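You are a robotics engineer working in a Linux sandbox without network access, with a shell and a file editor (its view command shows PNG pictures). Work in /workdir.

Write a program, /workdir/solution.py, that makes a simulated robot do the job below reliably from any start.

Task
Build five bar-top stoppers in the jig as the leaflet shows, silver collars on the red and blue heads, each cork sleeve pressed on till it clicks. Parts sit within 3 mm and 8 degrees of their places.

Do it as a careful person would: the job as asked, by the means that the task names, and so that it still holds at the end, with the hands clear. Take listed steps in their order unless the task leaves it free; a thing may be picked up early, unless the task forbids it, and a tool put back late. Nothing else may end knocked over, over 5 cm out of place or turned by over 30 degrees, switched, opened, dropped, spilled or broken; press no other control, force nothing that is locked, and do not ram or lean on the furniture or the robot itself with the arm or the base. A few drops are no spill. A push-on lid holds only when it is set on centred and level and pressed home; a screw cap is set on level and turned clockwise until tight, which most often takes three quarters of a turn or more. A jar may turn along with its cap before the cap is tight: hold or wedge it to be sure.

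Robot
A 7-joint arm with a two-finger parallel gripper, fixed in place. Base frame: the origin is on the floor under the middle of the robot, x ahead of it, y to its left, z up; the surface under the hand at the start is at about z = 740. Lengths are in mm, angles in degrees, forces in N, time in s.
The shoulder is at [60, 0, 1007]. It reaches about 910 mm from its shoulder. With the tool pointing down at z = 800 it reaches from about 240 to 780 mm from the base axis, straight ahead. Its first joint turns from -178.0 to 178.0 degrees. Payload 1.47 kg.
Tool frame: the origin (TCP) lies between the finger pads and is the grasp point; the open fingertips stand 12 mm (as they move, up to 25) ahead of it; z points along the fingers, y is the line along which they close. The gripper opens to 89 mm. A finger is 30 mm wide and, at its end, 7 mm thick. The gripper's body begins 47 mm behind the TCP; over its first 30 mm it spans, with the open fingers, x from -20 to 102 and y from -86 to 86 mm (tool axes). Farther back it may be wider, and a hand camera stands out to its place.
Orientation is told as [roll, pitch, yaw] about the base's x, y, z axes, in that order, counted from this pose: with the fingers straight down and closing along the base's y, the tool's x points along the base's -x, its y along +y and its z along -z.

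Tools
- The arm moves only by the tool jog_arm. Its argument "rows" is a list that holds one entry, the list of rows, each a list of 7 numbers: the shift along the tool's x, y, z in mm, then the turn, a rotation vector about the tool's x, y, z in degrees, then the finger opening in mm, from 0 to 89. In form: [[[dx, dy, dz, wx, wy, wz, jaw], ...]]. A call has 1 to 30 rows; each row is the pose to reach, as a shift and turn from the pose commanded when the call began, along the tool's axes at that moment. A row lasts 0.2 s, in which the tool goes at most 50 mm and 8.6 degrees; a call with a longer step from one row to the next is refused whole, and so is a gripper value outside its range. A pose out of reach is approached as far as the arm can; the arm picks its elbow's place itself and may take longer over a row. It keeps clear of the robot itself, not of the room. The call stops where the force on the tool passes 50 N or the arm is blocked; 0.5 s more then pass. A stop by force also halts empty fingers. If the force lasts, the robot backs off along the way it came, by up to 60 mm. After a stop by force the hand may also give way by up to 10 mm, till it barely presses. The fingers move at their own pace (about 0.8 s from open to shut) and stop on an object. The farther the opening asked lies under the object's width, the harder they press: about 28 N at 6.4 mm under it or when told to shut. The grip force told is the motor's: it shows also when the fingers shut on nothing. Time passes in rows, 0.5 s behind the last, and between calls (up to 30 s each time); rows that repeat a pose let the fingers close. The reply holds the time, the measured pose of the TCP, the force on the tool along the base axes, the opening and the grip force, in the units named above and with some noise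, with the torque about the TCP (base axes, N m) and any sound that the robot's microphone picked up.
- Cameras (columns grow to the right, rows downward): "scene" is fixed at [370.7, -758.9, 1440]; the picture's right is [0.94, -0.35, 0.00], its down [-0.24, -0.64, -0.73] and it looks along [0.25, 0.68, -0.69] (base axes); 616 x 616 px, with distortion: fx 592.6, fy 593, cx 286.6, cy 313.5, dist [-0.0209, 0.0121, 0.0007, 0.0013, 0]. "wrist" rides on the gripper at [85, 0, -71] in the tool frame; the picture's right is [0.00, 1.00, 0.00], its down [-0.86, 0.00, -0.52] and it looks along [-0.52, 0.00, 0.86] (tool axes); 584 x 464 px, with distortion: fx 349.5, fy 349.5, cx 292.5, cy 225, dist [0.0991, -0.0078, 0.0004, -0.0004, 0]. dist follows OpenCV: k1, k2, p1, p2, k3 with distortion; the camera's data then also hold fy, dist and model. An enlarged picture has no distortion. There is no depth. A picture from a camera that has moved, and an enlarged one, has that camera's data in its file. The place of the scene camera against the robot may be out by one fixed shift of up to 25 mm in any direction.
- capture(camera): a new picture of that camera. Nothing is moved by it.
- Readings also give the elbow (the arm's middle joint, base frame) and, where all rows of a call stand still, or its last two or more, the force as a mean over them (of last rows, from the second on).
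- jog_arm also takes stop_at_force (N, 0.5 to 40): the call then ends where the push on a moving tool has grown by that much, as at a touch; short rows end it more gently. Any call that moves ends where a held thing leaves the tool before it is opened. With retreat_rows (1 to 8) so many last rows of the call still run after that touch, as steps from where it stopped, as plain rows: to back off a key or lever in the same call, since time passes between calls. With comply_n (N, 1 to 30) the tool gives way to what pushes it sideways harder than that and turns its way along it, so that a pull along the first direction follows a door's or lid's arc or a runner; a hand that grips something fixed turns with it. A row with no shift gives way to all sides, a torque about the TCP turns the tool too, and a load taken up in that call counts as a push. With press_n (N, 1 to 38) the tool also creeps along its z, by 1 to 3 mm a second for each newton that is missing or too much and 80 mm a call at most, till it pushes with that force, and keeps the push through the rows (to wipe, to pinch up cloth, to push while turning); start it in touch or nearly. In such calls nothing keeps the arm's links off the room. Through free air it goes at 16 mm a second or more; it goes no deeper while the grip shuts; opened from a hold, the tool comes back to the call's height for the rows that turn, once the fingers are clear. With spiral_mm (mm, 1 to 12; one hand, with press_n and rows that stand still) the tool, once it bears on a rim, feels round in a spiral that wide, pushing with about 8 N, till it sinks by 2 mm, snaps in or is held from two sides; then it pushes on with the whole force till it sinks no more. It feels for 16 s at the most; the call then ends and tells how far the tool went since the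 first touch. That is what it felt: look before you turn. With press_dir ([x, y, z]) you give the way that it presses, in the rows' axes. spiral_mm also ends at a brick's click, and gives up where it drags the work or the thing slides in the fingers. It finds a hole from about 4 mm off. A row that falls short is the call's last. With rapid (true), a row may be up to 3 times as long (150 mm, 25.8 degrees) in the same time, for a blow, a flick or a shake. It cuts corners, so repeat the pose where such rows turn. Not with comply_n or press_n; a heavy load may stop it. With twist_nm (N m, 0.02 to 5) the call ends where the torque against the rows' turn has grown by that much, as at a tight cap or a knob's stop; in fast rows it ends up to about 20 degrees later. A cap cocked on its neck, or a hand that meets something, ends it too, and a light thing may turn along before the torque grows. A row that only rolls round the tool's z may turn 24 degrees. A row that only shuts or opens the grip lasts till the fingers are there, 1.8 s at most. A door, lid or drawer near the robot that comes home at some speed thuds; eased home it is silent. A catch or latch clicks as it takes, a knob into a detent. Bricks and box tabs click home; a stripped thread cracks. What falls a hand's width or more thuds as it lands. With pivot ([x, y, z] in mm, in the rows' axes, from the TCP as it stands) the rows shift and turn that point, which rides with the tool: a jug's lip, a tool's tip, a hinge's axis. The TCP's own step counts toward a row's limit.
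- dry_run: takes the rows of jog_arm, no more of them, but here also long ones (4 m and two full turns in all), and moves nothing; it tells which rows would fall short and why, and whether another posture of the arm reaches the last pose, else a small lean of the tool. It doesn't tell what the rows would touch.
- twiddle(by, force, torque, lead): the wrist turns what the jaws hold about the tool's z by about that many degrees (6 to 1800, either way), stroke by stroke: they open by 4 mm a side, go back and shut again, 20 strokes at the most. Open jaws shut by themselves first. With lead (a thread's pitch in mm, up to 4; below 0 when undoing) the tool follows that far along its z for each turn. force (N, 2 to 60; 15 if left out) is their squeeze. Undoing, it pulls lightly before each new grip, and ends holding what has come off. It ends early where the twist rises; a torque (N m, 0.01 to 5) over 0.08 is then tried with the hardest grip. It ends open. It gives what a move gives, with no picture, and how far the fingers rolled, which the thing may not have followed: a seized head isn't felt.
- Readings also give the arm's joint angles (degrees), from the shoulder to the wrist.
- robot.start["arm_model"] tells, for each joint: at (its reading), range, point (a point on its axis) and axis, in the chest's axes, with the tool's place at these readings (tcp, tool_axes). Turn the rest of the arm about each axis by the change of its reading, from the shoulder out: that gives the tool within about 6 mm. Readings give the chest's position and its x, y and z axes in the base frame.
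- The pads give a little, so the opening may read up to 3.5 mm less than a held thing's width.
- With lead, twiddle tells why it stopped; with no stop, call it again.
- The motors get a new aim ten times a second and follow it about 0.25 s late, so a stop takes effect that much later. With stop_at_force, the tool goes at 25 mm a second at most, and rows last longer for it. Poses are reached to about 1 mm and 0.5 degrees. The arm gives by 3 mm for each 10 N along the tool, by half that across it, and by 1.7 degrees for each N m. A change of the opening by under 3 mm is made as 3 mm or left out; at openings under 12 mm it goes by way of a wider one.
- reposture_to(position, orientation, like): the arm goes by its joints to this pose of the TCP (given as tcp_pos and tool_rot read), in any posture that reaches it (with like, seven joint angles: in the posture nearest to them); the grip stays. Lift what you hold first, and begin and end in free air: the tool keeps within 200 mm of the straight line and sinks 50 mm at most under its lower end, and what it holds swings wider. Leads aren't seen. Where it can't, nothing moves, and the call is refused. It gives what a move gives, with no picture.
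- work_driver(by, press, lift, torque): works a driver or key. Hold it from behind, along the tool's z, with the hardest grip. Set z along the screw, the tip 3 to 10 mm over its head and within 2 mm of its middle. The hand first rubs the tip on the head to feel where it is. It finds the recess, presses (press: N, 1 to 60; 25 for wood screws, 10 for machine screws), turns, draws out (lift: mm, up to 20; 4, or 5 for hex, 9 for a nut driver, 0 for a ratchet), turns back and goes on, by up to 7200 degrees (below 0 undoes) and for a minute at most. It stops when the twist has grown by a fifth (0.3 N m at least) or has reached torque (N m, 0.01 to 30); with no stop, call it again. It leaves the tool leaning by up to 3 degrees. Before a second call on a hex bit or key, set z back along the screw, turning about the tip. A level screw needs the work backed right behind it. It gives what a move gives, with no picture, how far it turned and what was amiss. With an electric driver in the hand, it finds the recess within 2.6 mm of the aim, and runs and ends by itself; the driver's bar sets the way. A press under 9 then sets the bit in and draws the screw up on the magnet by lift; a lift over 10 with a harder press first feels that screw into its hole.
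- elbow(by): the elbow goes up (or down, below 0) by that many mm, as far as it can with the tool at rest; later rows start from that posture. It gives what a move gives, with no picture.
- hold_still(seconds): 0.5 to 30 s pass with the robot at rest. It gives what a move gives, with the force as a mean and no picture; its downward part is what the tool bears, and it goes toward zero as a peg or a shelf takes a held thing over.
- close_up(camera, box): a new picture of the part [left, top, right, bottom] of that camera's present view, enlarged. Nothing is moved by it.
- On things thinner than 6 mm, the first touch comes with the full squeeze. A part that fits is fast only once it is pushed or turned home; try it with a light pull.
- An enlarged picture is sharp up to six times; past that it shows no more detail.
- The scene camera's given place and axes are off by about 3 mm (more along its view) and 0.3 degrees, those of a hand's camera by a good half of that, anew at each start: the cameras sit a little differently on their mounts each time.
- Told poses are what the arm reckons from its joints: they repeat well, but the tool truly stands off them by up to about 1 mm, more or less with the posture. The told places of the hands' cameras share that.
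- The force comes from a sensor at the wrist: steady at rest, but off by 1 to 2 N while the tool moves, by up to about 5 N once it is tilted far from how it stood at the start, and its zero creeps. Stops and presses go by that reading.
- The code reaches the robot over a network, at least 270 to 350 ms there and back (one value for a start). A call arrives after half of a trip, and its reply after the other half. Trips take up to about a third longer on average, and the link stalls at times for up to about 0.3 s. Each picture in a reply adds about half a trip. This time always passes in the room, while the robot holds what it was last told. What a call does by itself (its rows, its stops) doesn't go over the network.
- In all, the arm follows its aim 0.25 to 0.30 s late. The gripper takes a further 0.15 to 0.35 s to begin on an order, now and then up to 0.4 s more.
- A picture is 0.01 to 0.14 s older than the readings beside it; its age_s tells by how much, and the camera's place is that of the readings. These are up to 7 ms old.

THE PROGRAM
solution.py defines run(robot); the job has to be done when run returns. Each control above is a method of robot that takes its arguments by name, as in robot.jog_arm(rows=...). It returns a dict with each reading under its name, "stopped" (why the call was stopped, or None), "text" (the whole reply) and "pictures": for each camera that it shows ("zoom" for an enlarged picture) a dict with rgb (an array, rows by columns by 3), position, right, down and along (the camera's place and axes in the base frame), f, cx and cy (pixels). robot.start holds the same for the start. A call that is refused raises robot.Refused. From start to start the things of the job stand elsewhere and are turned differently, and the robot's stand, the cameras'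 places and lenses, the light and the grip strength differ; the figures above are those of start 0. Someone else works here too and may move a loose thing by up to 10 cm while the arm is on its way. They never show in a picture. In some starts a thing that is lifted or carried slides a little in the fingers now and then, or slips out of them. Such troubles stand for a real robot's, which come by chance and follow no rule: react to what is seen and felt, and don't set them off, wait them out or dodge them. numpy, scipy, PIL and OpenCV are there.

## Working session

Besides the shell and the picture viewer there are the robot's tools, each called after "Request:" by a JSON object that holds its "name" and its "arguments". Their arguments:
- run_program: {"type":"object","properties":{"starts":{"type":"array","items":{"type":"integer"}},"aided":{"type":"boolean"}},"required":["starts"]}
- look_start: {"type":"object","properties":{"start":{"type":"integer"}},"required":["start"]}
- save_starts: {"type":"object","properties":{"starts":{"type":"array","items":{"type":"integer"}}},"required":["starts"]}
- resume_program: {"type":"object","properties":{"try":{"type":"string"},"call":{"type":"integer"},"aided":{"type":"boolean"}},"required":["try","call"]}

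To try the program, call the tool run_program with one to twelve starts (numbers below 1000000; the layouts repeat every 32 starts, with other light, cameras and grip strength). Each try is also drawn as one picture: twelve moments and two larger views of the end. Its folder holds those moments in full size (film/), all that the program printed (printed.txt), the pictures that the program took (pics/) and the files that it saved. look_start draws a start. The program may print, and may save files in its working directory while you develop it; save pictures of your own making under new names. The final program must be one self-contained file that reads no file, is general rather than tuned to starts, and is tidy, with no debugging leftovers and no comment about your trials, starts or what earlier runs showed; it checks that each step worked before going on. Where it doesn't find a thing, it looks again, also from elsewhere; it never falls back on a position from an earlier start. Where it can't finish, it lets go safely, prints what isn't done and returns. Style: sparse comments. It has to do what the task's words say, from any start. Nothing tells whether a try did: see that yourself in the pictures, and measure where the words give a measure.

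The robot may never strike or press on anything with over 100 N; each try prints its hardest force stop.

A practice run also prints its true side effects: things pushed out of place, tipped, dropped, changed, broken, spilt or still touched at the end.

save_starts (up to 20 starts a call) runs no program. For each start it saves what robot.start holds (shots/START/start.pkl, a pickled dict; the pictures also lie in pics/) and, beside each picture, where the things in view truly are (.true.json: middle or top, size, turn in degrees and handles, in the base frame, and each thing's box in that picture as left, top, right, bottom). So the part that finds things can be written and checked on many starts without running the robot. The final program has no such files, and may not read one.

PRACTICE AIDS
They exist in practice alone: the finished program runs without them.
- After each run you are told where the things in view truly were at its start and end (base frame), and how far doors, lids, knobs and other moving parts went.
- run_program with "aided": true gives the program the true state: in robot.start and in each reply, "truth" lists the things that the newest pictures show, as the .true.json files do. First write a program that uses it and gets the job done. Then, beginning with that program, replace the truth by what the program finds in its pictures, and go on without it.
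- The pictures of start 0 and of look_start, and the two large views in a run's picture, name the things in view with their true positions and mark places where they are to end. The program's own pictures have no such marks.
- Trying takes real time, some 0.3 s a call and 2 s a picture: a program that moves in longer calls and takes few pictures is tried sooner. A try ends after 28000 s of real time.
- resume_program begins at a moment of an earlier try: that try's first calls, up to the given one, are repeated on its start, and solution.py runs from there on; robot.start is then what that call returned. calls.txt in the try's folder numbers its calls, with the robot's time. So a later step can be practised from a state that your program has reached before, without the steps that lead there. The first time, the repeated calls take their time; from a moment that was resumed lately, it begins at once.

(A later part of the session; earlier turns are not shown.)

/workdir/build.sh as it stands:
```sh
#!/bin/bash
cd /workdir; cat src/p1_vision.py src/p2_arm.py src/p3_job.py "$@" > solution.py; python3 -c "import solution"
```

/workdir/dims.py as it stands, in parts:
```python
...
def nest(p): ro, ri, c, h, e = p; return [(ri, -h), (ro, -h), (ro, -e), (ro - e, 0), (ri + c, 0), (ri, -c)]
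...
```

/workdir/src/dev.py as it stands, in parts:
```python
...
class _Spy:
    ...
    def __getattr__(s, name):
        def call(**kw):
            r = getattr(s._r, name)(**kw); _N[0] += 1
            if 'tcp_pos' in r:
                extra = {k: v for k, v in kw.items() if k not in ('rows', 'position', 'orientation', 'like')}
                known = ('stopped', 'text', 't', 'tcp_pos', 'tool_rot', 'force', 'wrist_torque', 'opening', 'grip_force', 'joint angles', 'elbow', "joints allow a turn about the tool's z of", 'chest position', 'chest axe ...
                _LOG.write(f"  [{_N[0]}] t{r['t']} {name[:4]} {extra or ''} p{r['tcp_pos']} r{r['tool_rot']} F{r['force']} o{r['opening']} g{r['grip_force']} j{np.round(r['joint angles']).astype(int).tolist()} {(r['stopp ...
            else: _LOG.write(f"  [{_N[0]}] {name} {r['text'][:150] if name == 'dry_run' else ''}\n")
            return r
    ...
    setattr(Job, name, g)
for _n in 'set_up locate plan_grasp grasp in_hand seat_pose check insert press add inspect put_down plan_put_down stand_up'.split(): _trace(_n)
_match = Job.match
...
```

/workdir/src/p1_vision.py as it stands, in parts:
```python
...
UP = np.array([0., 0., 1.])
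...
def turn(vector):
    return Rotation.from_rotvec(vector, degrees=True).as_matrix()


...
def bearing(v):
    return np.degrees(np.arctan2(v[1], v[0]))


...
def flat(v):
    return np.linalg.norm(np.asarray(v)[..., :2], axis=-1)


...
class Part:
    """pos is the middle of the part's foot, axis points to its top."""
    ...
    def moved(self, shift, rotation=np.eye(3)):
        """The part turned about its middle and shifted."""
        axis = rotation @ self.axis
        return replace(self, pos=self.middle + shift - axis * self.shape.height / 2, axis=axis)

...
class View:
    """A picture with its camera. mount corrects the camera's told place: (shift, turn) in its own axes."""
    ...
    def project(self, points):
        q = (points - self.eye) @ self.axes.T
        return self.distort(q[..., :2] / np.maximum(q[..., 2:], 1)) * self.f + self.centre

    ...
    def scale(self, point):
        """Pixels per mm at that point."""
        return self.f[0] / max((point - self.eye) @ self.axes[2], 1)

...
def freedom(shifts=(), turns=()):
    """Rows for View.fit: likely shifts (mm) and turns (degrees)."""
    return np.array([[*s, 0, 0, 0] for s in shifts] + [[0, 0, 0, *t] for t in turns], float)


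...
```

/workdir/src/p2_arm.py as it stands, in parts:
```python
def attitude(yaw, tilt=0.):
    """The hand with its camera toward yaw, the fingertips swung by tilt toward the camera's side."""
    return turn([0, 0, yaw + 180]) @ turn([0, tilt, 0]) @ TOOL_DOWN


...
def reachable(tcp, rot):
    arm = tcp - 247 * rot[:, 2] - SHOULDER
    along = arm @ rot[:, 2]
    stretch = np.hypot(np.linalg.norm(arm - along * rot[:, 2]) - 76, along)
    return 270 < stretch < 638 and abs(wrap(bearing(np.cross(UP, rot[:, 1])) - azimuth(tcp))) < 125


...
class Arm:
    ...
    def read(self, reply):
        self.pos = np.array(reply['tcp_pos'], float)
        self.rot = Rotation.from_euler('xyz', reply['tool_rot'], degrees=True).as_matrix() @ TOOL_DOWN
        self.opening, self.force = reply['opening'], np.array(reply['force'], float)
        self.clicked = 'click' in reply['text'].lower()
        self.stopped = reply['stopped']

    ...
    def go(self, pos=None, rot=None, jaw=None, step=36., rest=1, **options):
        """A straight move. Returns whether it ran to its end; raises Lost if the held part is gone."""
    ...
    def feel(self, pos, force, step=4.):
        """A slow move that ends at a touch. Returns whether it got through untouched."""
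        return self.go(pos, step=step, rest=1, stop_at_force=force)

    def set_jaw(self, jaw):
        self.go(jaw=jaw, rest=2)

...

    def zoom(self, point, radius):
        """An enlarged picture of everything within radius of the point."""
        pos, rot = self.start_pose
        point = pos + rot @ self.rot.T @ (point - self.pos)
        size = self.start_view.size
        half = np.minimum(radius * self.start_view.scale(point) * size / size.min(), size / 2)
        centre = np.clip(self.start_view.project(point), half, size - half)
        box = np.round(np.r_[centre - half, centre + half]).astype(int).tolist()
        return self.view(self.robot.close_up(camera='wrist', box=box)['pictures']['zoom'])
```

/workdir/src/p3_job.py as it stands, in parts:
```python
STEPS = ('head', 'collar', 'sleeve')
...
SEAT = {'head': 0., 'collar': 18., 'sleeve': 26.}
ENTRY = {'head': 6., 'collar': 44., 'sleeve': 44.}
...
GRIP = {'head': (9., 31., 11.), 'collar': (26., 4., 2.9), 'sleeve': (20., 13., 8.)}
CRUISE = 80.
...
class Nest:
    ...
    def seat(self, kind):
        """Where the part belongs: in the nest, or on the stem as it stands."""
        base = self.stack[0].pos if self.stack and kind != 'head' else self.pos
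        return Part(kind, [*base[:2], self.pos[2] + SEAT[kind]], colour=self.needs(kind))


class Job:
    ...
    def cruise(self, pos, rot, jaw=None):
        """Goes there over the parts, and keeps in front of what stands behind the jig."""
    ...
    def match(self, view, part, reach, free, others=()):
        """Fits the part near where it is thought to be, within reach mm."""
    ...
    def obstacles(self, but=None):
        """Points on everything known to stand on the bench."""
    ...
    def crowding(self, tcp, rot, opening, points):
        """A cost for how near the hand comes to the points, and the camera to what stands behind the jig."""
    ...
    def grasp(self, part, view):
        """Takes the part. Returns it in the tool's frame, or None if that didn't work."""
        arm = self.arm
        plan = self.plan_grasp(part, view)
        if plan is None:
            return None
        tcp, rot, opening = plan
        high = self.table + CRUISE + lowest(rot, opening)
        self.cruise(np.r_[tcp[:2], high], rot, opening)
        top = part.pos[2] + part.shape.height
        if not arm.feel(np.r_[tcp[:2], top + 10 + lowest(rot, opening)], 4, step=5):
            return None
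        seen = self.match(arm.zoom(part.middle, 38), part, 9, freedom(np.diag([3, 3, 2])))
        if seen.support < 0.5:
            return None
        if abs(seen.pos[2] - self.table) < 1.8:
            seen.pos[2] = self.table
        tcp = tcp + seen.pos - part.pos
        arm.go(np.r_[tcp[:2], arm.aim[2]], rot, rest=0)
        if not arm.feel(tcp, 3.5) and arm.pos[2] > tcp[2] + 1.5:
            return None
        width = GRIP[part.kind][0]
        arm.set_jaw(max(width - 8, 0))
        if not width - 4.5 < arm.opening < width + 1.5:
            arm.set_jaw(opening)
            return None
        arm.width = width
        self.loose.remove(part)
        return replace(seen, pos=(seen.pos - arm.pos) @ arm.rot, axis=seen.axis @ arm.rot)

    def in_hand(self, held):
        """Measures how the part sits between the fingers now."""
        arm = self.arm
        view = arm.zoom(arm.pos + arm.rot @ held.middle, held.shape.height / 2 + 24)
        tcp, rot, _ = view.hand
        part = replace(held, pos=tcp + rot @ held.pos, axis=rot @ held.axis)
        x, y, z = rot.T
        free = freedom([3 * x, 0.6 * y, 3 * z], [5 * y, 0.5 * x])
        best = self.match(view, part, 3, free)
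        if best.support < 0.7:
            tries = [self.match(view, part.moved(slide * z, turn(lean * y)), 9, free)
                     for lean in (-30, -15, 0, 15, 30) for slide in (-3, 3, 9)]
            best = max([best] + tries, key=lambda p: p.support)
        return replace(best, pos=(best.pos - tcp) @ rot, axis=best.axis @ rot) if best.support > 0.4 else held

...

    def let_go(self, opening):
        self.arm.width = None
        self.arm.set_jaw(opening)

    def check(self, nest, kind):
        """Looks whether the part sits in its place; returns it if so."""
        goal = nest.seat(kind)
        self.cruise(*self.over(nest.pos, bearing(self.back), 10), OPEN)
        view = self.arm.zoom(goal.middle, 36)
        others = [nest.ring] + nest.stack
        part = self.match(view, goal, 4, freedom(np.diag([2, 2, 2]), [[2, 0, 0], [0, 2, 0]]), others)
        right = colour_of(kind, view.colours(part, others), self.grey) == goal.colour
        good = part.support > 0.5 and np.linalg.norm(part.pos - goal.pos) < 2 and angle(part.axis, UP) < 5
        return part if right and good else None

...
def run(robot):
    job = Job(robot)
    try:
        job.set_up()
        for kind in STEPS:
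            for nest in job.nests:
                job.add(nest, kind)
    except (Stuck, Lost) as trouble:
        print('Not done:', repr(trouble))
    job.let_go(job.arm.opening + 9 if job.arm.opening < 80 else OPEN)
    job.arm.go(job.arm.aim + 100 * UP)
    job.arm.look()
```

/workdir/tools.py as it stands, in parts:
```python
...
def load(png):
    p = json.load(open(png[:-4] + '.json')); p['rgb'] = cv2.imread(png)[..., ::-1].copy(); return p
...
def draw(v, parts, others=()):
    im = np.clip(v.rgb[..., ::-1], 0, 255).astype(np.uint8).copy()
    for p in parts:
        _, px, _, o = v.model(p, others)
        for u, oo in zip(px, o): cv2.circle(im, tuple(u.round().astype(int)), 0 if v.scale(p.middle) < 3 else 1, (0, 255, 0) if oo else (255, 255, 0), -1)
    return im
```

```bash
cd /workdir && cat runs/006_start0/trace.txt | cut -c1-260 | sed -n 18,70p; cat runs/006_start0/calls.txt | sed -n 20,45p | cut -c1-160; cat runs/006_start0/printed.txt | head -50; cat tools.py mont.py
```

```text
  [18] capture 
set_up () -> None
mount [ 0.94 -1.36  0.12  0.1  -0.06 -0.13] grey [56.68 53.37 48.57] nests (<nest green [ 634.59 -196.9   753.87]>, <nest blue [ 634.63 -138.89  753.87]>, <nest white [634.67 -80.87 753.88]>, <nest red [634.71 -22.85 753.88]>, <nest black [634.74  35.17 753.88
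loose (<sleeve cork [ 488.57 -372.3   744.22] ax[0. 0. 1.] s0.97>, <sleeve cork [ 502.28 -432.75  743.65] ax[0. 0. 1.] s0.97>, <sleeve cork [ 516.19 -493.34  743.47] ax[0. 0. 1.] s0.97>, <sleeve cork [ 579.82 -448.21  743.62] ax[0. 0. 1.] s0.97>, <sleeve cork 
  [19] t41.2 jog_  p[613.5, 237.5, 844.6] r[0.1, 0.0, -156.9] F[0.2, -0.3, 0.2] o89.0 g0.0 j[-12, 42, 46, 91, -34, 61, 20]  {'mean force': [0.26, 0.0, 0.28]}
  [20] capture 
locate (head, green, [ 634.59 -196.9   753.87]) -> (<head green [612.79 236.56 742.86] ax[0. 0. 1.] s0.68>, view)
plan_grasp (<head green [612.79 236.56 742.86] ax[0. 0. 1.] s0.68>, view) -> ([612.79 236.56 787.62], <yaw 23 tilt 0.0>, 23.0)
  [21] t43.7 jog_  p[613.6, 236.3, 844.8] r[0.1, 0.1, -156.9] F[0.3, -0.1, 0.4] o23.0 g0.0 j[-12, 42, 46, 91, -34, 61, 20]  {'mean force': [0.3, -0.2, 0.36]}
  [22] t45.9 jog_ {'stop_at_force': 4} p[612.6, 236.4, 821.2] r[0.1, 0.0, -156.9] F[-0.2, 0.1, 0.3] o23.0 g0.1 j[-12, 44, 45, 92, -35, 59, 21]  
  [23] close_up 
    match@23 <head green [612.76 236.34 743.31] ax[0. 0. 1.] s0.80> d[-0.03 -0.22  0.44]
  [24] t47.7 jog_  p[612.7, 236.4, 821.4] r[0.1, 0.1, -156.9] F[0.0, 0.0, 0.3] o23.0 g0.1 j[-12, 44, 45, 92, -35, 59, 21]  
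  [25] t50.7 jog_ {'stop_at_force': 3.5} p[612.6, 236.7, 788.0] r[0.1, 0.0, -156.9] F[0.4, 0.2, 0.3] o23.0 g0.1 j[-10, 47, 42, 93, -37, 55, 22]  
  [26] t52.9 jog_  p[612.6, 236.8, 788.2] r[0.1, 0.1, -156.9] F[0.3, 0.1, 0.3] o9.0 g27.8 j[-10, 47, 42, 93, -37, 55, 22]  {'mean force': [0.34, 0.07, 0.24]}
grasp (<head green [612.79 236.56 742.86] ax[0. 0. 1.] s0.68>, view) -> <head green [-0.11  0.41 44.9 ] ax[ 0.  0. -1.] s0.80>
seat_pose (<head green [-0.11  0.41 44.9 ] ax[ 0.  0. -1.] s0.80>, <nest green [ 634.59 -196.9   753.87]>) -> ([ 634.62 -196.5   798.77], <yaw -0 tilt 0.1>)
  [27] t55.3 jog_  p[612.4, 236.2, 865.0] r[0.1, 0.1, -156.9] F[0.5, 0.2, 0.1] o9.0 g28.2 j[-13, 41, 48, 91, -32, 63, 19]  
  [28] t59.5 jog_  p[635.8, -196.8, 863.3] r[-0.2, 0.0, 180.0] F[0.1, 0.2, 0.1] o9.0 g28.0 j[-48, 38, 38, 89, -25, 62, -4]  {'mean force': [0.25, 0.02, -0.17]}
  [29] close_up 
    match@29 <head green [ 635.85 -196.76  819.18] ax[ 0.01 -0.    1.  ] s0.88> d[-0.45  0.69  0.4 ]
in_hand (<head green [-0.11  0.41 44.9 ] ax[ 0.  0. -1.] s0.80>) -> <head green [-0.56 -0.28 44.49] ax[ 0.01  0.   -1.  ] s0.88>
seat_pose (<head green [-0.56 -0.28 44.49] ax[ 0.01  0.   -1.  ] s0.88>, <nest green [ 634.59 -196.9   753.87]>) -> ([ 634.63 -197.19  798.37], <yaw -0 tilt 0.7>)
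  [30] t62.5 jog_  p[634.8, -197.1, 812.6] r[0.0, 0.7, -180.0] F[0.8, -0.2, 0.0] o9.0 g27.5 j[-48, 42, 37, 92, -29, 55, -2]  
  [31] t65.2 jog_ {'stop_at_force': 6} p[634.8, -197.4, 802.4] r[0.0, 0.7, -179.9] F[0.2, 0.0, 0.2] o9.0 g27.4 j[-48, 43, 36, 92, -30, 54, -1] stopped in row 9: the force on the tool changed by as much as was asked; the commanded pose now lies on the ro {'stop
  [32] t68.0 jog_  p[634.8, -197.1, 864.6] r[0.0, 0.7, -179.9] F[-0.1, -0.2, 0.2] o9.0 g27.7 j[-49, 38, 38, 90, -26, 60, -4]  
  [33] close_up 
    match@33 <head green [ 635.21 -197.6   819.92] ax[-0.  0.  1.] s0.90> d[ 0.01 -0.01 -0.01]
in_hand (<head green [-0.56 -0.28 44.49] ax[ 0.01  0.   -1.  ] s0.88>) -> <head green [-0.55 -0.27 44.51] ax[ 0.01 -0.   -1.  ] s0.90>
seat_pose (<head green [-0.55 -0.27 44.51] ax[ 0.01 -0.   -1.  ] s0.90>, <nest green [ 634.59 -196.9   753.87]>) -> ([ 634.63 -197.18  798.38], <yaw -0 tilt 0.7>)
  [34] t70.8 jog_  p[634.3, -197.2, 812.0] r[0.0, 0.7, -179.9] F[0.4, 0.1, 0.2] o9.0 g27.4 j[-47, 42, 35, 92, -28, 54, -2]  
  [35] t73.4 jog_ {'stop_at_force': 6} p[634.7, -197.3, 802.1] r[0.0, 0.7, -179.9] F[0.5, 0.2, 0.5] o9.0 g28.1 j[-47, 43, 35, 92, -28, 54, -2] stopped in row 8: the force on the tool changed by as much as was asked; the commanded pose now lies on the ro {'stop
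  [36] t76.2 jog_  p[635.0, -196.9, 864.6] r[0.0, 0.7, -179.9] F[0.3, 0.0, -0.1] o9.0 g28.3 j[-48, 37, 37, 90, -24, 60, -4]  
  [37] close_up 
    match@37 <head green [ 635.7  -197.34  820.29] ax[-0.  0.  1.] s0.92> d[-0.03 -0.03 -0.02]
in_hand (<head green [-0.55 -0.27 44.51] ax[ 0.01 -0.   -1.  ] s0.90>) -> <head green [-0.58 -0.24 44.53] ax[ 0.01 -0.   -1.  ] s0.92>
seat_pose (<head green [-0.58 -0.24 44.53] ax[ 0.01 -0.   -1.  ] s0.92>, <nest green [ 634.59 -196.9   753.87]>) -> ([ 634.64 -197.14  798.4 ], <yaw -0 tilt 0.7>)
  [38] t79.0 jog_  p[634.6, -197.0, 812.3] r[0.0, 0.7, -179.9] F[0.0, -0.1, 0.1] o9.0 g27.8 j[-46, 41, 34, 92, -27, 54, -3]  
  [39] t81.6 jog_ {'stop_at_force': 6} p[634.5, -197.1, 802.1] r[0.0, 0.7, -179.9] F[0.2, 0.1, 0.2] o9.0 g28.0 j[-46, 42, 33, 92, -27, 53, -3] stopped in row 8: the force on the tool changed by as much as was asked; the commanded pose now lies on the ro {'stop
  [40] t84.5 jog_  p[635.0, -197.8, 864.5] r[0.0, 0.7, -179.9] F[0.4, 0.1, -0.1] o9.0 g27.8 j[-46, 37, 35, 90, -23, 60, -5]  
  [41] close_up 
    match@41 <head green [ 635.73 -198.21  819.94] ax[0.   0.01 1.  ] s0.93> d[-0.08 -0.06 -0.04]
in_hand (<head green [-0.58 -0.24 44.53] ax[ 0.01 -0.   -1.  ] s0.92>) -> <head green [-0.66 -0.19 44.57] ax[ 0.01 -0.01 -1.  ] s0.93>
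seat_pose (<head green [-0.66 -0.19 44.57] ax[ 0.01 -0.01 -1.  ] s0.93>, <nest green [ 634.59 -196.9   753.87]>) -> ([ 634.59 -197.09  798.45], <yaw -0 tilt 0.9>)
  [42] t87.2 jog_  p[634.7, -197.0, 811.9] r[0.0, 0.8, 179.5] F[0.3, 0.0, 0.2] o9.0 g28.6 j[-45, 41, 33, 92, -26, 54, -3]  
  [43] t90.0 jog_ {'stop_at_force': 6} p[634.4, -196.7, 802.0] r[0.0, 0.7, 179.6] F[0.0, 0.1, 0.5] o9.0 g27.4 j[-45, 42, 32, 93, -26, 52, -3] stopped in row 9: the force on the tool changed by as much as was asked; the commanded pose now lies on the ro {'stopp
  [44] t92.8 jog_  p[634.9, -197.1, 864.7] r[0.0, 0.8, 179.6] F[0.4, 0.1, -0.3] o9.0 g27.9 j[-45, 36, 34, 90, -22, 60, -5]  
  [45] t94.8 jog_  p[634.8, -197.1, 864.4] r[0.0, 0.8, 179.6] F[0.3, 0.2, 0.0] o17.9 g0.2 j[-45, 36, 34, 90, -22, 60, -5]  {'mean force': [0.29, 0.14, -0.07]}
insert (<head green [-0.11  0.41 44.9 ] ax[ 0.  0. -1.] s0.80>, <nest green [ 634.59 -196.9   753.87]>) -> None
  [46] t96.8 jog_  p[630.1, -197.0, 846.7] r[0.0, 9.8, -180.0] F[0.5, 0.1, 0.6] o88.3 g0.0 j[-51, 32, 35, 103, -22, 42, -6]  {'mean force': [0.46, 0.08, 0.64]}
  [47] close_up 
    match@47 <head green [ 638.95 -193.15  756.71] ax[-0.01  0.01  1.  ] s0.48> d[4.36 3.76 2.84]
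check (<nest green [ 634.59 -196.9   753.87]>, head) -> None
20 41.6 s capture
21 43.7 s jog_arm
22 45.9 s jog_arm
23 46.4 s close_up
24 47.7 s jog_arm
25 50.7 s jog_arm
26 52.9 s jog_arm
27 55.3 s jog_arm
28 59.5 s jog_arm
29 59.9 s close_up
30 62.5 s jog_arm
31 65.2 s jog_arm
32 68.0 s jog_arm
33 68.4 s close_up
34 70.8 s jog_arm
35 73.4 s jog_arm
36 76.2 s jog_arm
37 76.5 s close_up
38 79.0 s jog_arm
39 81.6 s jog_arm
40 84.5 s jog_arm
41 84.9 s close_up
42 87.2 s jog_arm
43 90.0 s jog_arm
44 92.8 s jog_arm
45 94.8 s jog_arm
Not done: Stuck('check failed')
import json, glob, cv2, numpy as np, re
np.set_printoptions(precision=2, suppress=True, linewidth=200)
def load(png):
    p = json.load(open(png[:-4] + '.json')); p['rgb'] = cv2.imread(png)[..., ::-1].copy(); return p
def hand_of(p, opening):
    A = np.array([p['right'], p['down'], p['along']]); C = np.array([[0, 1, 0], [-.8563, 0, -.5165], [-.5165, 0, .8563]])
    R = A.T @ C
    return np.array(p['position']) - R @ [85, 0, -71], R, opening
def truth(s):
    T = {}
    for f in glob.glob(f'/workdir/shots/{s % 32}/pics/*.true.json'):
        for t in json.load(open(f))['things']:
            k = t['name'].split()[-1]
            if k in ('head', 'collar', 'sleeve'): T[tuple(t['centre'])] = k
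    return [(k, np.array(c)) for c, k in T.items()]
def draw(v, parts, others=()):
    im = np.clip(v.rgb[..., ::-1], 0, 255).astype(np.uint8).copy()
    for p in parts:
        _, px, _, o = v.model(p, others)
        for u, oo in zip(px, o): cv2.circle(im, tuple(u.round().astype(int)), 0 if v.scale(p.middle) < 3 else 1, (0, 255, 0) if oo else (255, 255, 0), -1)
    return im
import sys, cv2, numpy as np
def mont(files, out, cols, w=None):
    ims=[cv2.imread(f) if isinstance(f,str) else f for f in files]
    if w: ims=[cv2.resize(i,(w,int(i.shape[0]*w/i.shape[1])),interpolation=cv2.INTER_AREA if w<i.shape[1] else cv2.INTER_CUBIC) for i in ims]
    H=max(i.shape[0] for i in ims); W=max(i.shape[1] for i in ims)
    rows=(len(ims)+cols-1)//cols
    o=np.zeros((rows*H,cols*W,3),np.uint8)
    for k,i in enumerate(ims):
        r,c=divmod(k,cols); o[r*H:r*H+i.shape[0],c*W:c*W+i.shape[1]]=i
    cv2.imwrite(out,o)
if __name__=='__main__':
    mont(sys.argv[4:],sys.argv[1],int(sys.argv[2]),int(sys.argv[3]) or None)
```

```bash
cd /workdir && ls runs/006_start0 runs/006_start0/pics shots/0 shots/0/pics; python3 -c "
import json
d=json.load(open('shots/0/pics/000_scene.true.json'))
for t in (d if isinstance(d,list) else d.get('things',d)): print(t)
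" | cut -c1-300
```

```text
runs/006_start0:
calls.txt
film
film.png
pics
printed.txt
solution.py
trace.txt

runs/006_start0/pics:
000_scene.json
000_scene.png
000_wrist.json
000_wrist.png
002_wrist.json
002_wrist.png
005_wrist.json
005_wrist.png
007_wrist.json
007_wrist.png
010_wrist.json
010_wrist.png
012_wrist.json
012_wrist.png
015_wrist.json
015_wrist.png
017_wrist.json
017_wrist.png
020_wrist.json
020_wrist.png
022_wrist.json
022_wrist.png
025_wrist.json
025_wrist.png
028_zoom.json
028_zoom.png
037_zoom.json
037_zoom.png
042_zoom.json
042_zoom.png
048_zoom.json
048_zoom.png
053_zoom.json
053_zoom.png
061_zoom.json
061_zoom.png
065_wrist.json
065_wrist.png

shots/0:
pics
start.pkl

shots/0/pics:
000_scene.json
000_scene.png
000_scene.true.json
000_wrist.json
000_wrist.png
000_wrist.true.json
{'name': 'stopper head', 'centre': [667.0, 296.0, 766.0], 'size': [32.0, 32.0, 44.0], 'yaw': -67.0, 'tilt': 0, 'foot_top_z': [744.0, 788.0], 'box': [235, 175, 250, 198]}
{'name': 'stopper collar', 'centre': [517.0, -76.0, 744.0], 'size': [26.0, 26.0, 8.0], 'yaw': -47.0, 'tilt': 0, 'foot_top_z': [740.0, 748.0], 'box': [214, 321, 231, 335]}
{'name': 'stopper head', 'centre': [638.0, 181.0, 766.0], 'size': [32.0, 32.0, 44.0], 'yaw': -67.0, 'tilt': 0, 'foot_top_z': [744.0, 788.0], 'box': [237, 207, 254, 231]}
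{'name': 'stopper collar', 'centre': [762.0, -116.0, 744.0], 'size': [26.0, 26.0, 8.0], 'yaw': 36.0, 'tilt': 0, 'foot_top_z': [740.0, 748.0], 'box': [361, 300, 377, 314]}
{'name': 'stopper head', 'centre': [589.0, 295.0, 766.0], 'size': [32.0, 32.0, 44.0], 'yaw': -67.0, 'tilt': 0, 'foot_top_z': [744.0, 788.0], 'box': [198, 182, 215, 206]}
{'name': 'stopper collar', 'centre': [781.0, -7.0, 744.0], 'size': [26.0, 26.0, 8.0], 'yaw': 73.0, 'tilt': 0, 'foot_top_z': [740.0, 748.0], 'box': [344, 260, 359, 273]}
{'name': 'stopper head', 'centre': [692.0, 237.0, 766.0], 'size': [32.0, 32.0, 44.0], 'yaw': -67.0, 'tilt': 0, 'foot_top_z': [744.0, 788.0], 'box': [254, 187, 270, 210]}
{'name': 'stopper collar', 'centre': [737.0, -59.0, 744.0], 'size': [26.0, 26.0, 8.0], 'yaw': 133.0, 'tilt': 0, 'foot_top_z': [740.0, 748.0], 'box': [334, 284, 349, 297]}
{'name': 'stopper head', 'centre': [613.0, 238.0, 766.0], 'size': [32.0, 32.0, 44.0], 'yaw': -67.0, 'tilt': 0, 'foot_top_z': [744.0, 788.0], 'box': [217, 194, 234, 218]}
{'name': 'stopper collar', 'centre': [721.0, 0.0, 744.0], 'size': [26.0, 26.0, 8.0], 'yaw': -89.0, 'tilt': 0, 'foot_top_z': [740.0, 748.0], 'box': [313, 266, 327, 278]}
{'name': 'cork sleeve', 'centre': [489.0, -371.0, 756.0], 'size': [20.0, 20.0, 25.0], 'yaw': -77.0, 'tilt': 0, 'foot_top_z': [744.0, 769.0], 'box': [256, 470, 273, 493]}
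{'name': 'cork sleeve', 'centre': [502.0, -432.0, 756.0], 'size': [20.0, 20.0, 25.0], 'yaw': -77.0, 'tilt': 0, 'foot_top_z': [744.0, 769.0], 'box': [283, 507, 300, 532]}
{'name': 'cork sleeve', 'centre': [516.0, -492.0, 756.0], 'size': [20.0, 20.0, 25.0], 'yaw': -77.0, 'tilt': 0, 'foot_top_z': [744.0, 769.0], 'box': [313, 550, 330, 575]}
{'name': 'cork sleeve', 'centre': [565.0, -385.0, 756.0], 'size': [20.0, 20.0, 25.0], 'yaw': -77.0, 'tilt': 0, 'foot_top_z': [744.0, 769.0], 'box': [316, 460, 333, 483]}
{'name': 'cork sleeve', 'centre': [580.0, -447.0, 756.0], 'size': [20.0, 20.0, 25.0], 'yaw': -77.0, 'tilt': 0, 'foot_top_z': [744.0, 769.0], 'box': [347, 498, 364, 522]}
{'name': 'head tray', 'centre': [646.0, 252.0, 747.0], 'size': [220.0, 170.0, 14.0], 'yaw': -67.0, 'tilt': 0, 'foot_top_z': [740.0, 754.0], 'box': [175, 169, 305, 247]}
```

```bash
cd /workdir && cat > solution.py <<'EOF'
import numpy as np
def run(robot):
    def p(tag, r): print(tag, r['tcp_pos'], r['force'], r['opening'], (r['stopped'] or '')[:60], [k for k in r if k not in ('stopped','text','t','tcp_pos','tool_rot','force','wrist_torque','opening','grip_force','joint angles','elbow','chest position','chest axes','pictures')])
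    print(robot.start['text'])
    for f in (10, 20):
        r = robot.jog_arm(rows=[[[0,0,k,0,0,0,1] for k in range(1, 14)]], stop_at_force=f); p(f, r); print(r['text'][:600])
    r = robot.jog_arm(rows=[[[0,0,0,0,0,0,1]]*3], press_n=12, spiral_mm=3); p('spiral', r); print(r['text'][:700])
    r = robot.jog_arm(rows=[[[0,0,0,0,0,0,30]]*3]); p('open', r)
    r = robot.jog_arm(rows=[[[0,0,-20,0,0,0,30],[0,0,-40,0,0,0,60],[0,0,-40,0,0,0,89],[0,0,-40,0,0,0,89]]]); p('up', r)
    robot.close_up(camera='wrist', box=[200,120,390,270])
EOF
```

```text
(no output)
```

Request:
{"name": "resume_program", "arguments": {"try": "runs/006_start0", "call": 31, "aided": true}}

```text
start 0: the program ran to its end; ended at 87 s after 6 calls; force stops 0; side effects: none; picture: runs/007_start0/film.png
truly, at the start (base frame, mm): stopper head middle [667.0, 296.0, 766.0], turned -67.0 degrees; stopper collar middle [517.0, -76.0, 744.0], turned -47.0 degrees; stopper head middle [638.0, 181.0, 766.0], turned -67.0 degrees; stopper collar middle [762.0, -116.0, 744.0], turned 36.0 degrees; stopper head middle [589.0, 295.0, 766.0], turned -67.0 degrees; stopper collar middle [781.0, -7.0, 744.0], turned 73.0 degrees; stopper head middle [692.0, 237.0, 766.0], turned -67.0 degrees; stopper collar middle [737.0, -59.0, 744.0], turned 133.0 degrees; stopper head middle [613.0, 238.0, 766.0], turned -67.0 degrees; stopper collar middle [721.0, 0.0, 744.0], turned -89.0 degrees; cork sleeve middle [489.0, -371.0, 756.0], turned -77.0 degrees; cork sleeve middle [502.0, -432.0, 756.0], turned -77.0 degrees; cork sleeve middle [516.0, -492.0, 756.0], turned -77.0 degrees; cork sleeve middle [565.0, -385.0, 756.0], turned -77.0 degrees; cork sleeve middle [580.0, -447.0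, 756.0], turned -77.0 degrees; head tray middle [646.0, 252.0, 747.0], turned -67.0 degrees
truly, at the end (base frame, mm): stopper collar middle [517.0, -76.0, 744.0], turned -47.0 degrees; stopper head middle [638.0, 181.0, 766.0], turned -67.0 degrees; stopper collar middle [762.0, -116.0, 744.0], turned 36.0 degrees; stopper collar middle [781.0, -7.0, 744.0], turned 73.0 degrees; stopper head middle [635.0, -196.0, 776.0], turned -90.0 degrees; cork sleeve middle [489.0, -371.0, 756.0], turned -77.0 degrees; cork sleeve middle [502.0, -432.0, 756.0], turned -77.0 degrees; cork sleeve middle [516.0, -492.0, 756.0], turned -77.0 degrees; cork sleeve middle [565.0, -385.0, 756.0], turned -77.0 degrees; cork sleeve middle [580.0, -447.0, 756.0], turned -77.0 degrees; sleeve tray middle [537.0, -424.0, 747.0], turned -77.0 degrees; leaflet middle [935.0, -81.0, 873.0], turned -89.0 degrees
 the force on the tool changed by as much a ["joints allow a turn about the tool's z of", 'stopped in row 7', 'truth']
t: 67.5
tcp_pos: [634.5, -197.5, 802.2]
tool_rot: [0.0, 0.7, -179.9]
force: [-0.1, 0.3, 0.8]
wrist_torque: [-0.02, 0.09, 0.0]
opening: 9.0
grip_force: 28.0
joint angles: [-47.6, 43.1, 36.0, 92.3, -29.5, 53.8, -1.4]
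elbow: [239.0, -149.9, 1192.1]
joints allow a turn about the tool's z of: [220.0, -190.0]
chest position: [0.1, -0.1, 1007.2]
chest axes: [[1.0, 0.0, 0.0], [0.0, 1.0, 0.0], [0.0, 0.0, 1.0]]
stopped in row 7: the force on the tool changed by as much as was asked; the commanded pose now lies on the row's line, as far along as the tool got
20 [634.3, -197.3, 802.0] [-0.1, 0.0, 1.1] 9.0 stopped in row 12: the force on the tool changed by as much  ["joints allow a turn about the tool's z of", 'stopped in row 12', 'truth']
t: 70.7
tcp_pos: [634.3, -197.3, 802.0]
tool_rot: [0.0, 0.7, -179.9]
force: [-0.1, 0.0, 1.1]
wrist_torque: [0.05, 0.11, 0.0]
opening: 9.0
grip_force: 27.3
joint angles: [-47.4, 43.0, 35.8, 92.3, -29.3, 53.7, -1.5]
elbow: [239.0, -148.9, 1192.2]
joints allow a turn about the tool's z of: [220.0, -190.0]
chest position: [0.1, -0.1, 1007.2]
chest axes: [[1.0, 0.0, 0.0001], [0.0, 1.0, 0.0], [-0.0001, 0.0, 1.0]]
stopped in row 12: the force on the tool changed by as much as was asked; the commanded pose now lies on the row's line, as far along as the tool got
spiral [634.4, -197.6, 798.6] [0.0, 0.2, 1.1] 9.0 stopped in row 3: it sank and bears again, or is held from t ['mean force', "joints allow a turn about the tool's z of", 'the tool went since the first touch', 'stopped in row 3', 'truth']
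t: 81.7
tcp_pos: [634.4, -197.6, 798.6]
tool_rot: [-0.4, -0.4, -179.4]
force: [0.0, 0.2, 1.1]
mean force: [-1.12, 0.89, 8.44]
wrist_torque: [-0.03, 0.01, 0.0]
opening: 9.0
grip_force: 28.0
joint angles: [-46.2, 43.6, 34.6, 91.0, -28.3, 54.9, -2.8]
elbow: [243.1, -148.1, 1188.9]
joints allow a turn about the tool's z of: [220.0, -190.0]
the tool went since the first touch: [-0.7, -0.1, -4.0]
chest position: [0.1, -0.1, 1007.2]
chest axes: [[1.0, 0.0, 0.0], [0.0, 1.0, 0.0], [0.0, 0.0, 1.0]]
stopped in row 3: it sank and bears again, or is held from two sides; the commanded pose is now the measured one
open [634.7, -197.7, 798.1] [0.2, 0.2, 0.6] 30.1  ['mean force', "joints allow a turn about the tool's z of", 'truth']
up [634.9, -196.9, 838.1] [0.4, 0.0, 0.2] 89.0  ['mean force', "joints allow a turn about the tool's z of", 'truth']
```

```bash
cd /workdir && ./build.sh src/dev.py && cat > t_rel.py <<'EOF'
from tools import *
from solution import *
import types
mount=np.array([0.94,-1.36,0.12,0.1,-0.06,-0.13])
J=types.SimpleNamespace()
ims=[]
for f in ('037','042','048'):
    p=load(f'runs/006_start0/pics/{f}_zoom.png'); v=View(p,mount)
    print(f, p['f'], v.size)
    head=_match(J,v,Part('head',[635.5,-197.3,819.9]),4,freedom(np.diag([3,3,3]),[[3,0,0],[0,3,0]]))
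    head0=_match(J,v,Part('head',[635.5,-197.3,819.9]),4,freedom(np.diag([3,3,3])))
    print(head.pos,head.axis*57.3,head.support,'| upright',head0.pos,head0.support)
    ring=_match(J,v,Part('nest',[634.59,-196.9,753.87]),4,freedom(np.diag([3,3,3])),[head]); print(ring.pos,ring.support)
    ims.append(draw(v,[head]))
cv2.imwrite('o.png',ims[0])
EOF
python3 t_rel.py
```

```text
037 638.1 [584 462]Traceback (most recent call last):
  File "/workdir/t_rel.py", line 10, in <module>
    head=_match(J,v,Part('head',[635.5,-197.3,819.9]),4,freedom(np.diag([3,3,3]),[[3,0,0],[0,3,0]]))
         ^^^^^^
NameError: name '_match' is not defined
```

```bash
cd /workdir && sed -i 's/^import types/import types, solution; _match=solution._match/' t_rel.py && python3 t_rel.py
```

```text
037 638.1 [584 462]
[ 635.88 -196.72  819.25] [ 0.91 -0.51 57.29] 0.7475892394500159 | upright [ 635.81 -196.79  818.65] 0.7543855173329295
[ 634.07 -196.95  753.49] 0.7734482623344612
042 638.1 [584 462]
[ 635.27 -197.56  819.93] [-0.09 -0.21 57.3 ] 0.7697129201509656 | upright [ 635.29 -197.6   820.  ] 0.7573191521648429
[ 634.08 -196.95  753.52] 0.7789259543833544
048 638.1 [584 462]
[ 635.76 -197.29  820.32] [-0.08 -0.18 57.3 ] 0.7744833872360318 | upright [ 635.79 -197.34  820.4 ] 0.7673842321941019
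[ 634.08 -197.    753.51] 0.7691583346281975
```

View /workdir/o.png

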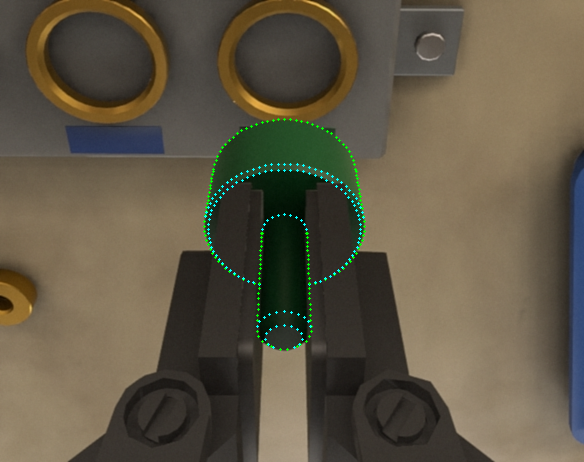

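```bash
cd /workdir && python3 - <<'EOF'
import re
s=open('src/p2_arm.py').read()
s=s.replace('''    def set_jaw(self, jaw):''','''    def press(self, force, spiral=None):
        """Pushes straight down with that force, feeling round for the hole if spiral is given."""
        options = {'spiral_mm': spiral} if spiral else {}
        self.go(rest=2 if spiral else 9, press_n=force, press_dir=(-UP @ self.aim_rot).tolist(), **options)

    def set_jaw(self, jaw):''')
open('src/p2_arm.py','w').write(s)
s=open('src/p3_job.py').read()
a=s.index('    def in_hand'); b=s.index('    def let_go')
s=s[:a]+'''    def in_hand(self, held, view):
        """Measures how the part sits between the fingers now."""
        tcp, rot, _ = view.hand
        part = replace(held, pos=tcp + rot @ held.pos, axis=rot @ held.axis)
        x, y, z = rot.T
        free = freedom([3 * x, 0.6 * y, 3 * z], [5 * y, 0.5 * x])
        best = self.match(view, part, 3, free)
        if best.support < 0.7:
            tries = [self.match(view, part.moved(slide * z, turn(lean * y)), 9, free)
                     for lean in (-30, -15, 0, 15, 30) for slide in (-3, 3, 9)]
            best = max([best] + tries, key=lambda p: p.support)
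        return replace(best, pos=(best.pos - tcp) @ rot, axis=best.axis @ rot) if best.support > 0.4 else held

    def sight(self, held, nest):
        """From one picture: the part in the tool's frame, and the place where its foot is to go."""
        arm = self.arm
        carried = arm.pos + arm.rot @ held.middle
        target = nest.stack[0] if nest.stack else nest.ring
        view = arm.zoom([carried, target.middle], 34)
        held = self.in_hand(held, view)
        tcp, rot, _ = view.hand
        others = [replace(held, pos=tcp + rot @ held.pos, axis=rot @ held.axis)] + nest.stack[1:]
        seen = self.match(view, target, 3, freedom(np.diag([2, 2, 0.3])), others + [nest.ring] * bool(nest.stack))
        goal = nest.seat(held.kind).pos
        if seen.support > 0.55 and flat(seen.pos - target.pos) < 2.5:
            goal[:2] = seen.pos[:2]
        return held, goal

    def seat_pose(self, held, nest, goal):
        """The hand's pose with the held part upright and its foot at the goal."""
        tilt = np.degrees(np.arctan2(held.axis[0], -held.axis[2]))
        opening = GRIP[held.kind][0] + 9
        points, plans = self.obstacles(), []
        points = points[flat(points - nest.pos) > 23]
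        for turned in range(-90, 91, 15):
            rot = attitude(bearing(self.back) + turned, tilt)
            tcp = goal - rot @ held.pos
            if reachable(tcp, rot) and reachable(tcp + 60 * UP, rot):
                plans.append((abs(turned) / 30 + self.crowding(tcp, rot, opening, points), tcp, rot))
        return min(plans, key=lambda plan: plan[0])[1:] if plans else None

    def insert(self, held, nest):
        arm, kind = self.arm, held.kind
        goal = nest.seat(kind).pos
        rise = self.table + CRUISE - goal[2]
        tcp, rot = self.seat_pose(held, nest, goal)
        arm.go(arm.aim + UP * (self.table + CRUISE - (arm.aim + arm.aim_rot @ held.pos)[2]), step=15, rest=0)
        self.cruise(tcp + UP * rise, rot)
        held, goal = self.sight(held, nest)
        tcp, rot = self.seat_pose(held, nest, goal)
        arm.go(tcp + UP * (ENTRY[kind] - SEAT[kind] + 6), rot, step=15)
        arm.feel(tcp - UP * 1.0, 5, step=2)
        if arm.pos[2] - tcp[2] > (12 if kind == 'sleeve' else 1.5):
            arm.press(10, spiral=3)
        if kind == 'sleeve':
            for force in (15, 25, 38):
                arm.go(tcp - UP * 14, step=1.5, stop_at_force=force, rest=1)
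                if arm.clicked:
                    break
        self.let_go(GRIP[kind][0] + 9)

'''+s[b:]
s=s.replace("arm.zoom(part.middle, 38)","arm.zoom([part.middle], 38)").replace("self.arm.zoom(goal.middle, 36)","self.arm.zoom([goal.middle], 36)")
s=s.replace("        for kind in STEPS:\n            for nest in job.nests:","        for nest in job.nests[:2]:\n            for kind in STEPS:")
open('src/p3_job.py','w').write(s)
s=open('src/p2_arm.py').read()
a=s.index('    def zoom')
s=s[:a]+'''    def zoom(self, points, radius):
        """An enlarged picture of everything within radius of the points."""
        pos, rot = self.start_pose
        points = pos + (np.array(points) - self.pos) @ self.rot @ rot.T
        pixels, size = self.start_view.project(points), self.start_view.size
        margins = radius * np.array([[self.start_view.scale(point)] for point in points])
        low, high = (pixels - margins).min(0), (pixels + margins).max(0)
        half = size / 2 * min(((high - low) / size).max(), 1)
        centre = np.clip((low + high) / 2, half, size - half)
        box = np.round(np.r_[centre - half, centre + half]).astype(int).tolist()
        return self.view(self.robot.close_up(camera='wrist', box=box)['pictures']['zoom'])
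'''
open('src/p2_arm.py','w').write(s)
s=open('src/dev.py').read()
s=s.replace("grasp in_hand seat_pose","grasp sight").replace("('rows', 'position', 'orientation', 'like')","('rows', 'position', 'orientation', 'like', 'press_dir')")
s=s.replace("""{(r['stopped'] or '')[:110]} {({k: v for k, v in r.items() if k not in known}) or ''}""","""{(r['stopped'] or '')[:60].replace('the force on the tool changed by as much as', 'touch')} {({k: v for k, v in r.items() if k not in known and not k.startswith('stopped') and (k != 'mean force' or extra)}) or ''}""")
open('src/dev.py','w').write(s)
EOF
./build.sh src/dev.py
```

```text
(no output)
```

Request:
{"name": "run_program", "arguments": {"starts": [0]}}

```text
start 0: the program ran to its end; ended at 189 s after 78 calls; force stops 0; side effects: none; picture: runs/008_start0/film.png
truly, at the start (base frame, mm): stopper head middle [667.0, 296.0, 766.0], turned -67.0 degrees; stopper collar middle [517.0, -76.0, 744.0], turned -47.0 degrees; stopper head middle [638.0, 181.0, 766.0], turned -67.0 degrees; stopper collar middle [762.0, -116.0, 744.0], turned 36.0 degrees; stopper head middle [589.0, 295.0, 766.0], turned -67.0 degrees; stopper collar middle [781.0, -7.0, 744.0], turned 73.0 degrees; stopper head middle [692.0, 237.0, 766.0], turned -67.0 degrees; stopper collar middle [737.0, -59.0, 744.0], turned 133.0 degrees; stopper head middle [613.0, 238.0, 766.0], turned -67.0 degrees; stopper collar middle [721.0, 0.0, 744.0], turned -89.0 degrees; cork sleeve middle [489.0, -371.0, 756.0], turned -77.0 degrees; cork sleeve middle [502.0, -432.0, 756.0], turned -77.0 degrees; cork sleeve middle [516.0, -492.0, 756.0], turned -77.0 degrees; cork sleeve middle [565.0, -385.0, 756.0], turned -77.0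 degrees; cork sleeve middle [580.0, -447.0, 756.0], turned -77.0 degrees; head tray middle [646.0, 252.0, 747.0], turned -67.0 degrees
truly, at the end (base frame, mm): stopper head middle [667.0, 296.0, 766.0], turned -67.0 degrees; stopper collar middle [635.0, -196.0, 776.0], turned 41.0 degrees; stopper head middle [638.0, 181.0, 766.0], turned -67.0 degrees; stopper collar middle [762.0, -116.0, 744.0], turned 36.0 degrees; stopper head middle [589.0, 295.0, 766.0], turned -67.0 degrees; stopper collar middle [781.0, -7.0, 744.0], turned 73.0 degrees; stopper head middle [692.0, 237.0, 766.0], turned -67.0 degrees; stopper collar middle [737.0, -59.0, 744.0], turned 133.0 degrees; stopper head middle [635.0, -196.0, 776.0], turned -65.0 degrees; stopper collar middle [721.0, 0.0, 744.0], turned -89.0 degrees; cork sleeve middle [489.0, -371.0, 756.0], turned -77.0 degrees; cork sleeve middle [502.0, -432.0, 756.0], turned -77.0 degrees; cork sleeve middle [516.0, -492.0, 756.0], turned -77.0 degrees; cork sleeve middle [699.0, -194.0, 750.0], turned -78.0 degrees; cork sleeve middle [580.0, -447.0, 756.0], turned -77.0 degrees; sleeve tray middle [537.0, -424.0, 747.0], turned -77.0 degrees
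Not done: Stuck('check failed')
```

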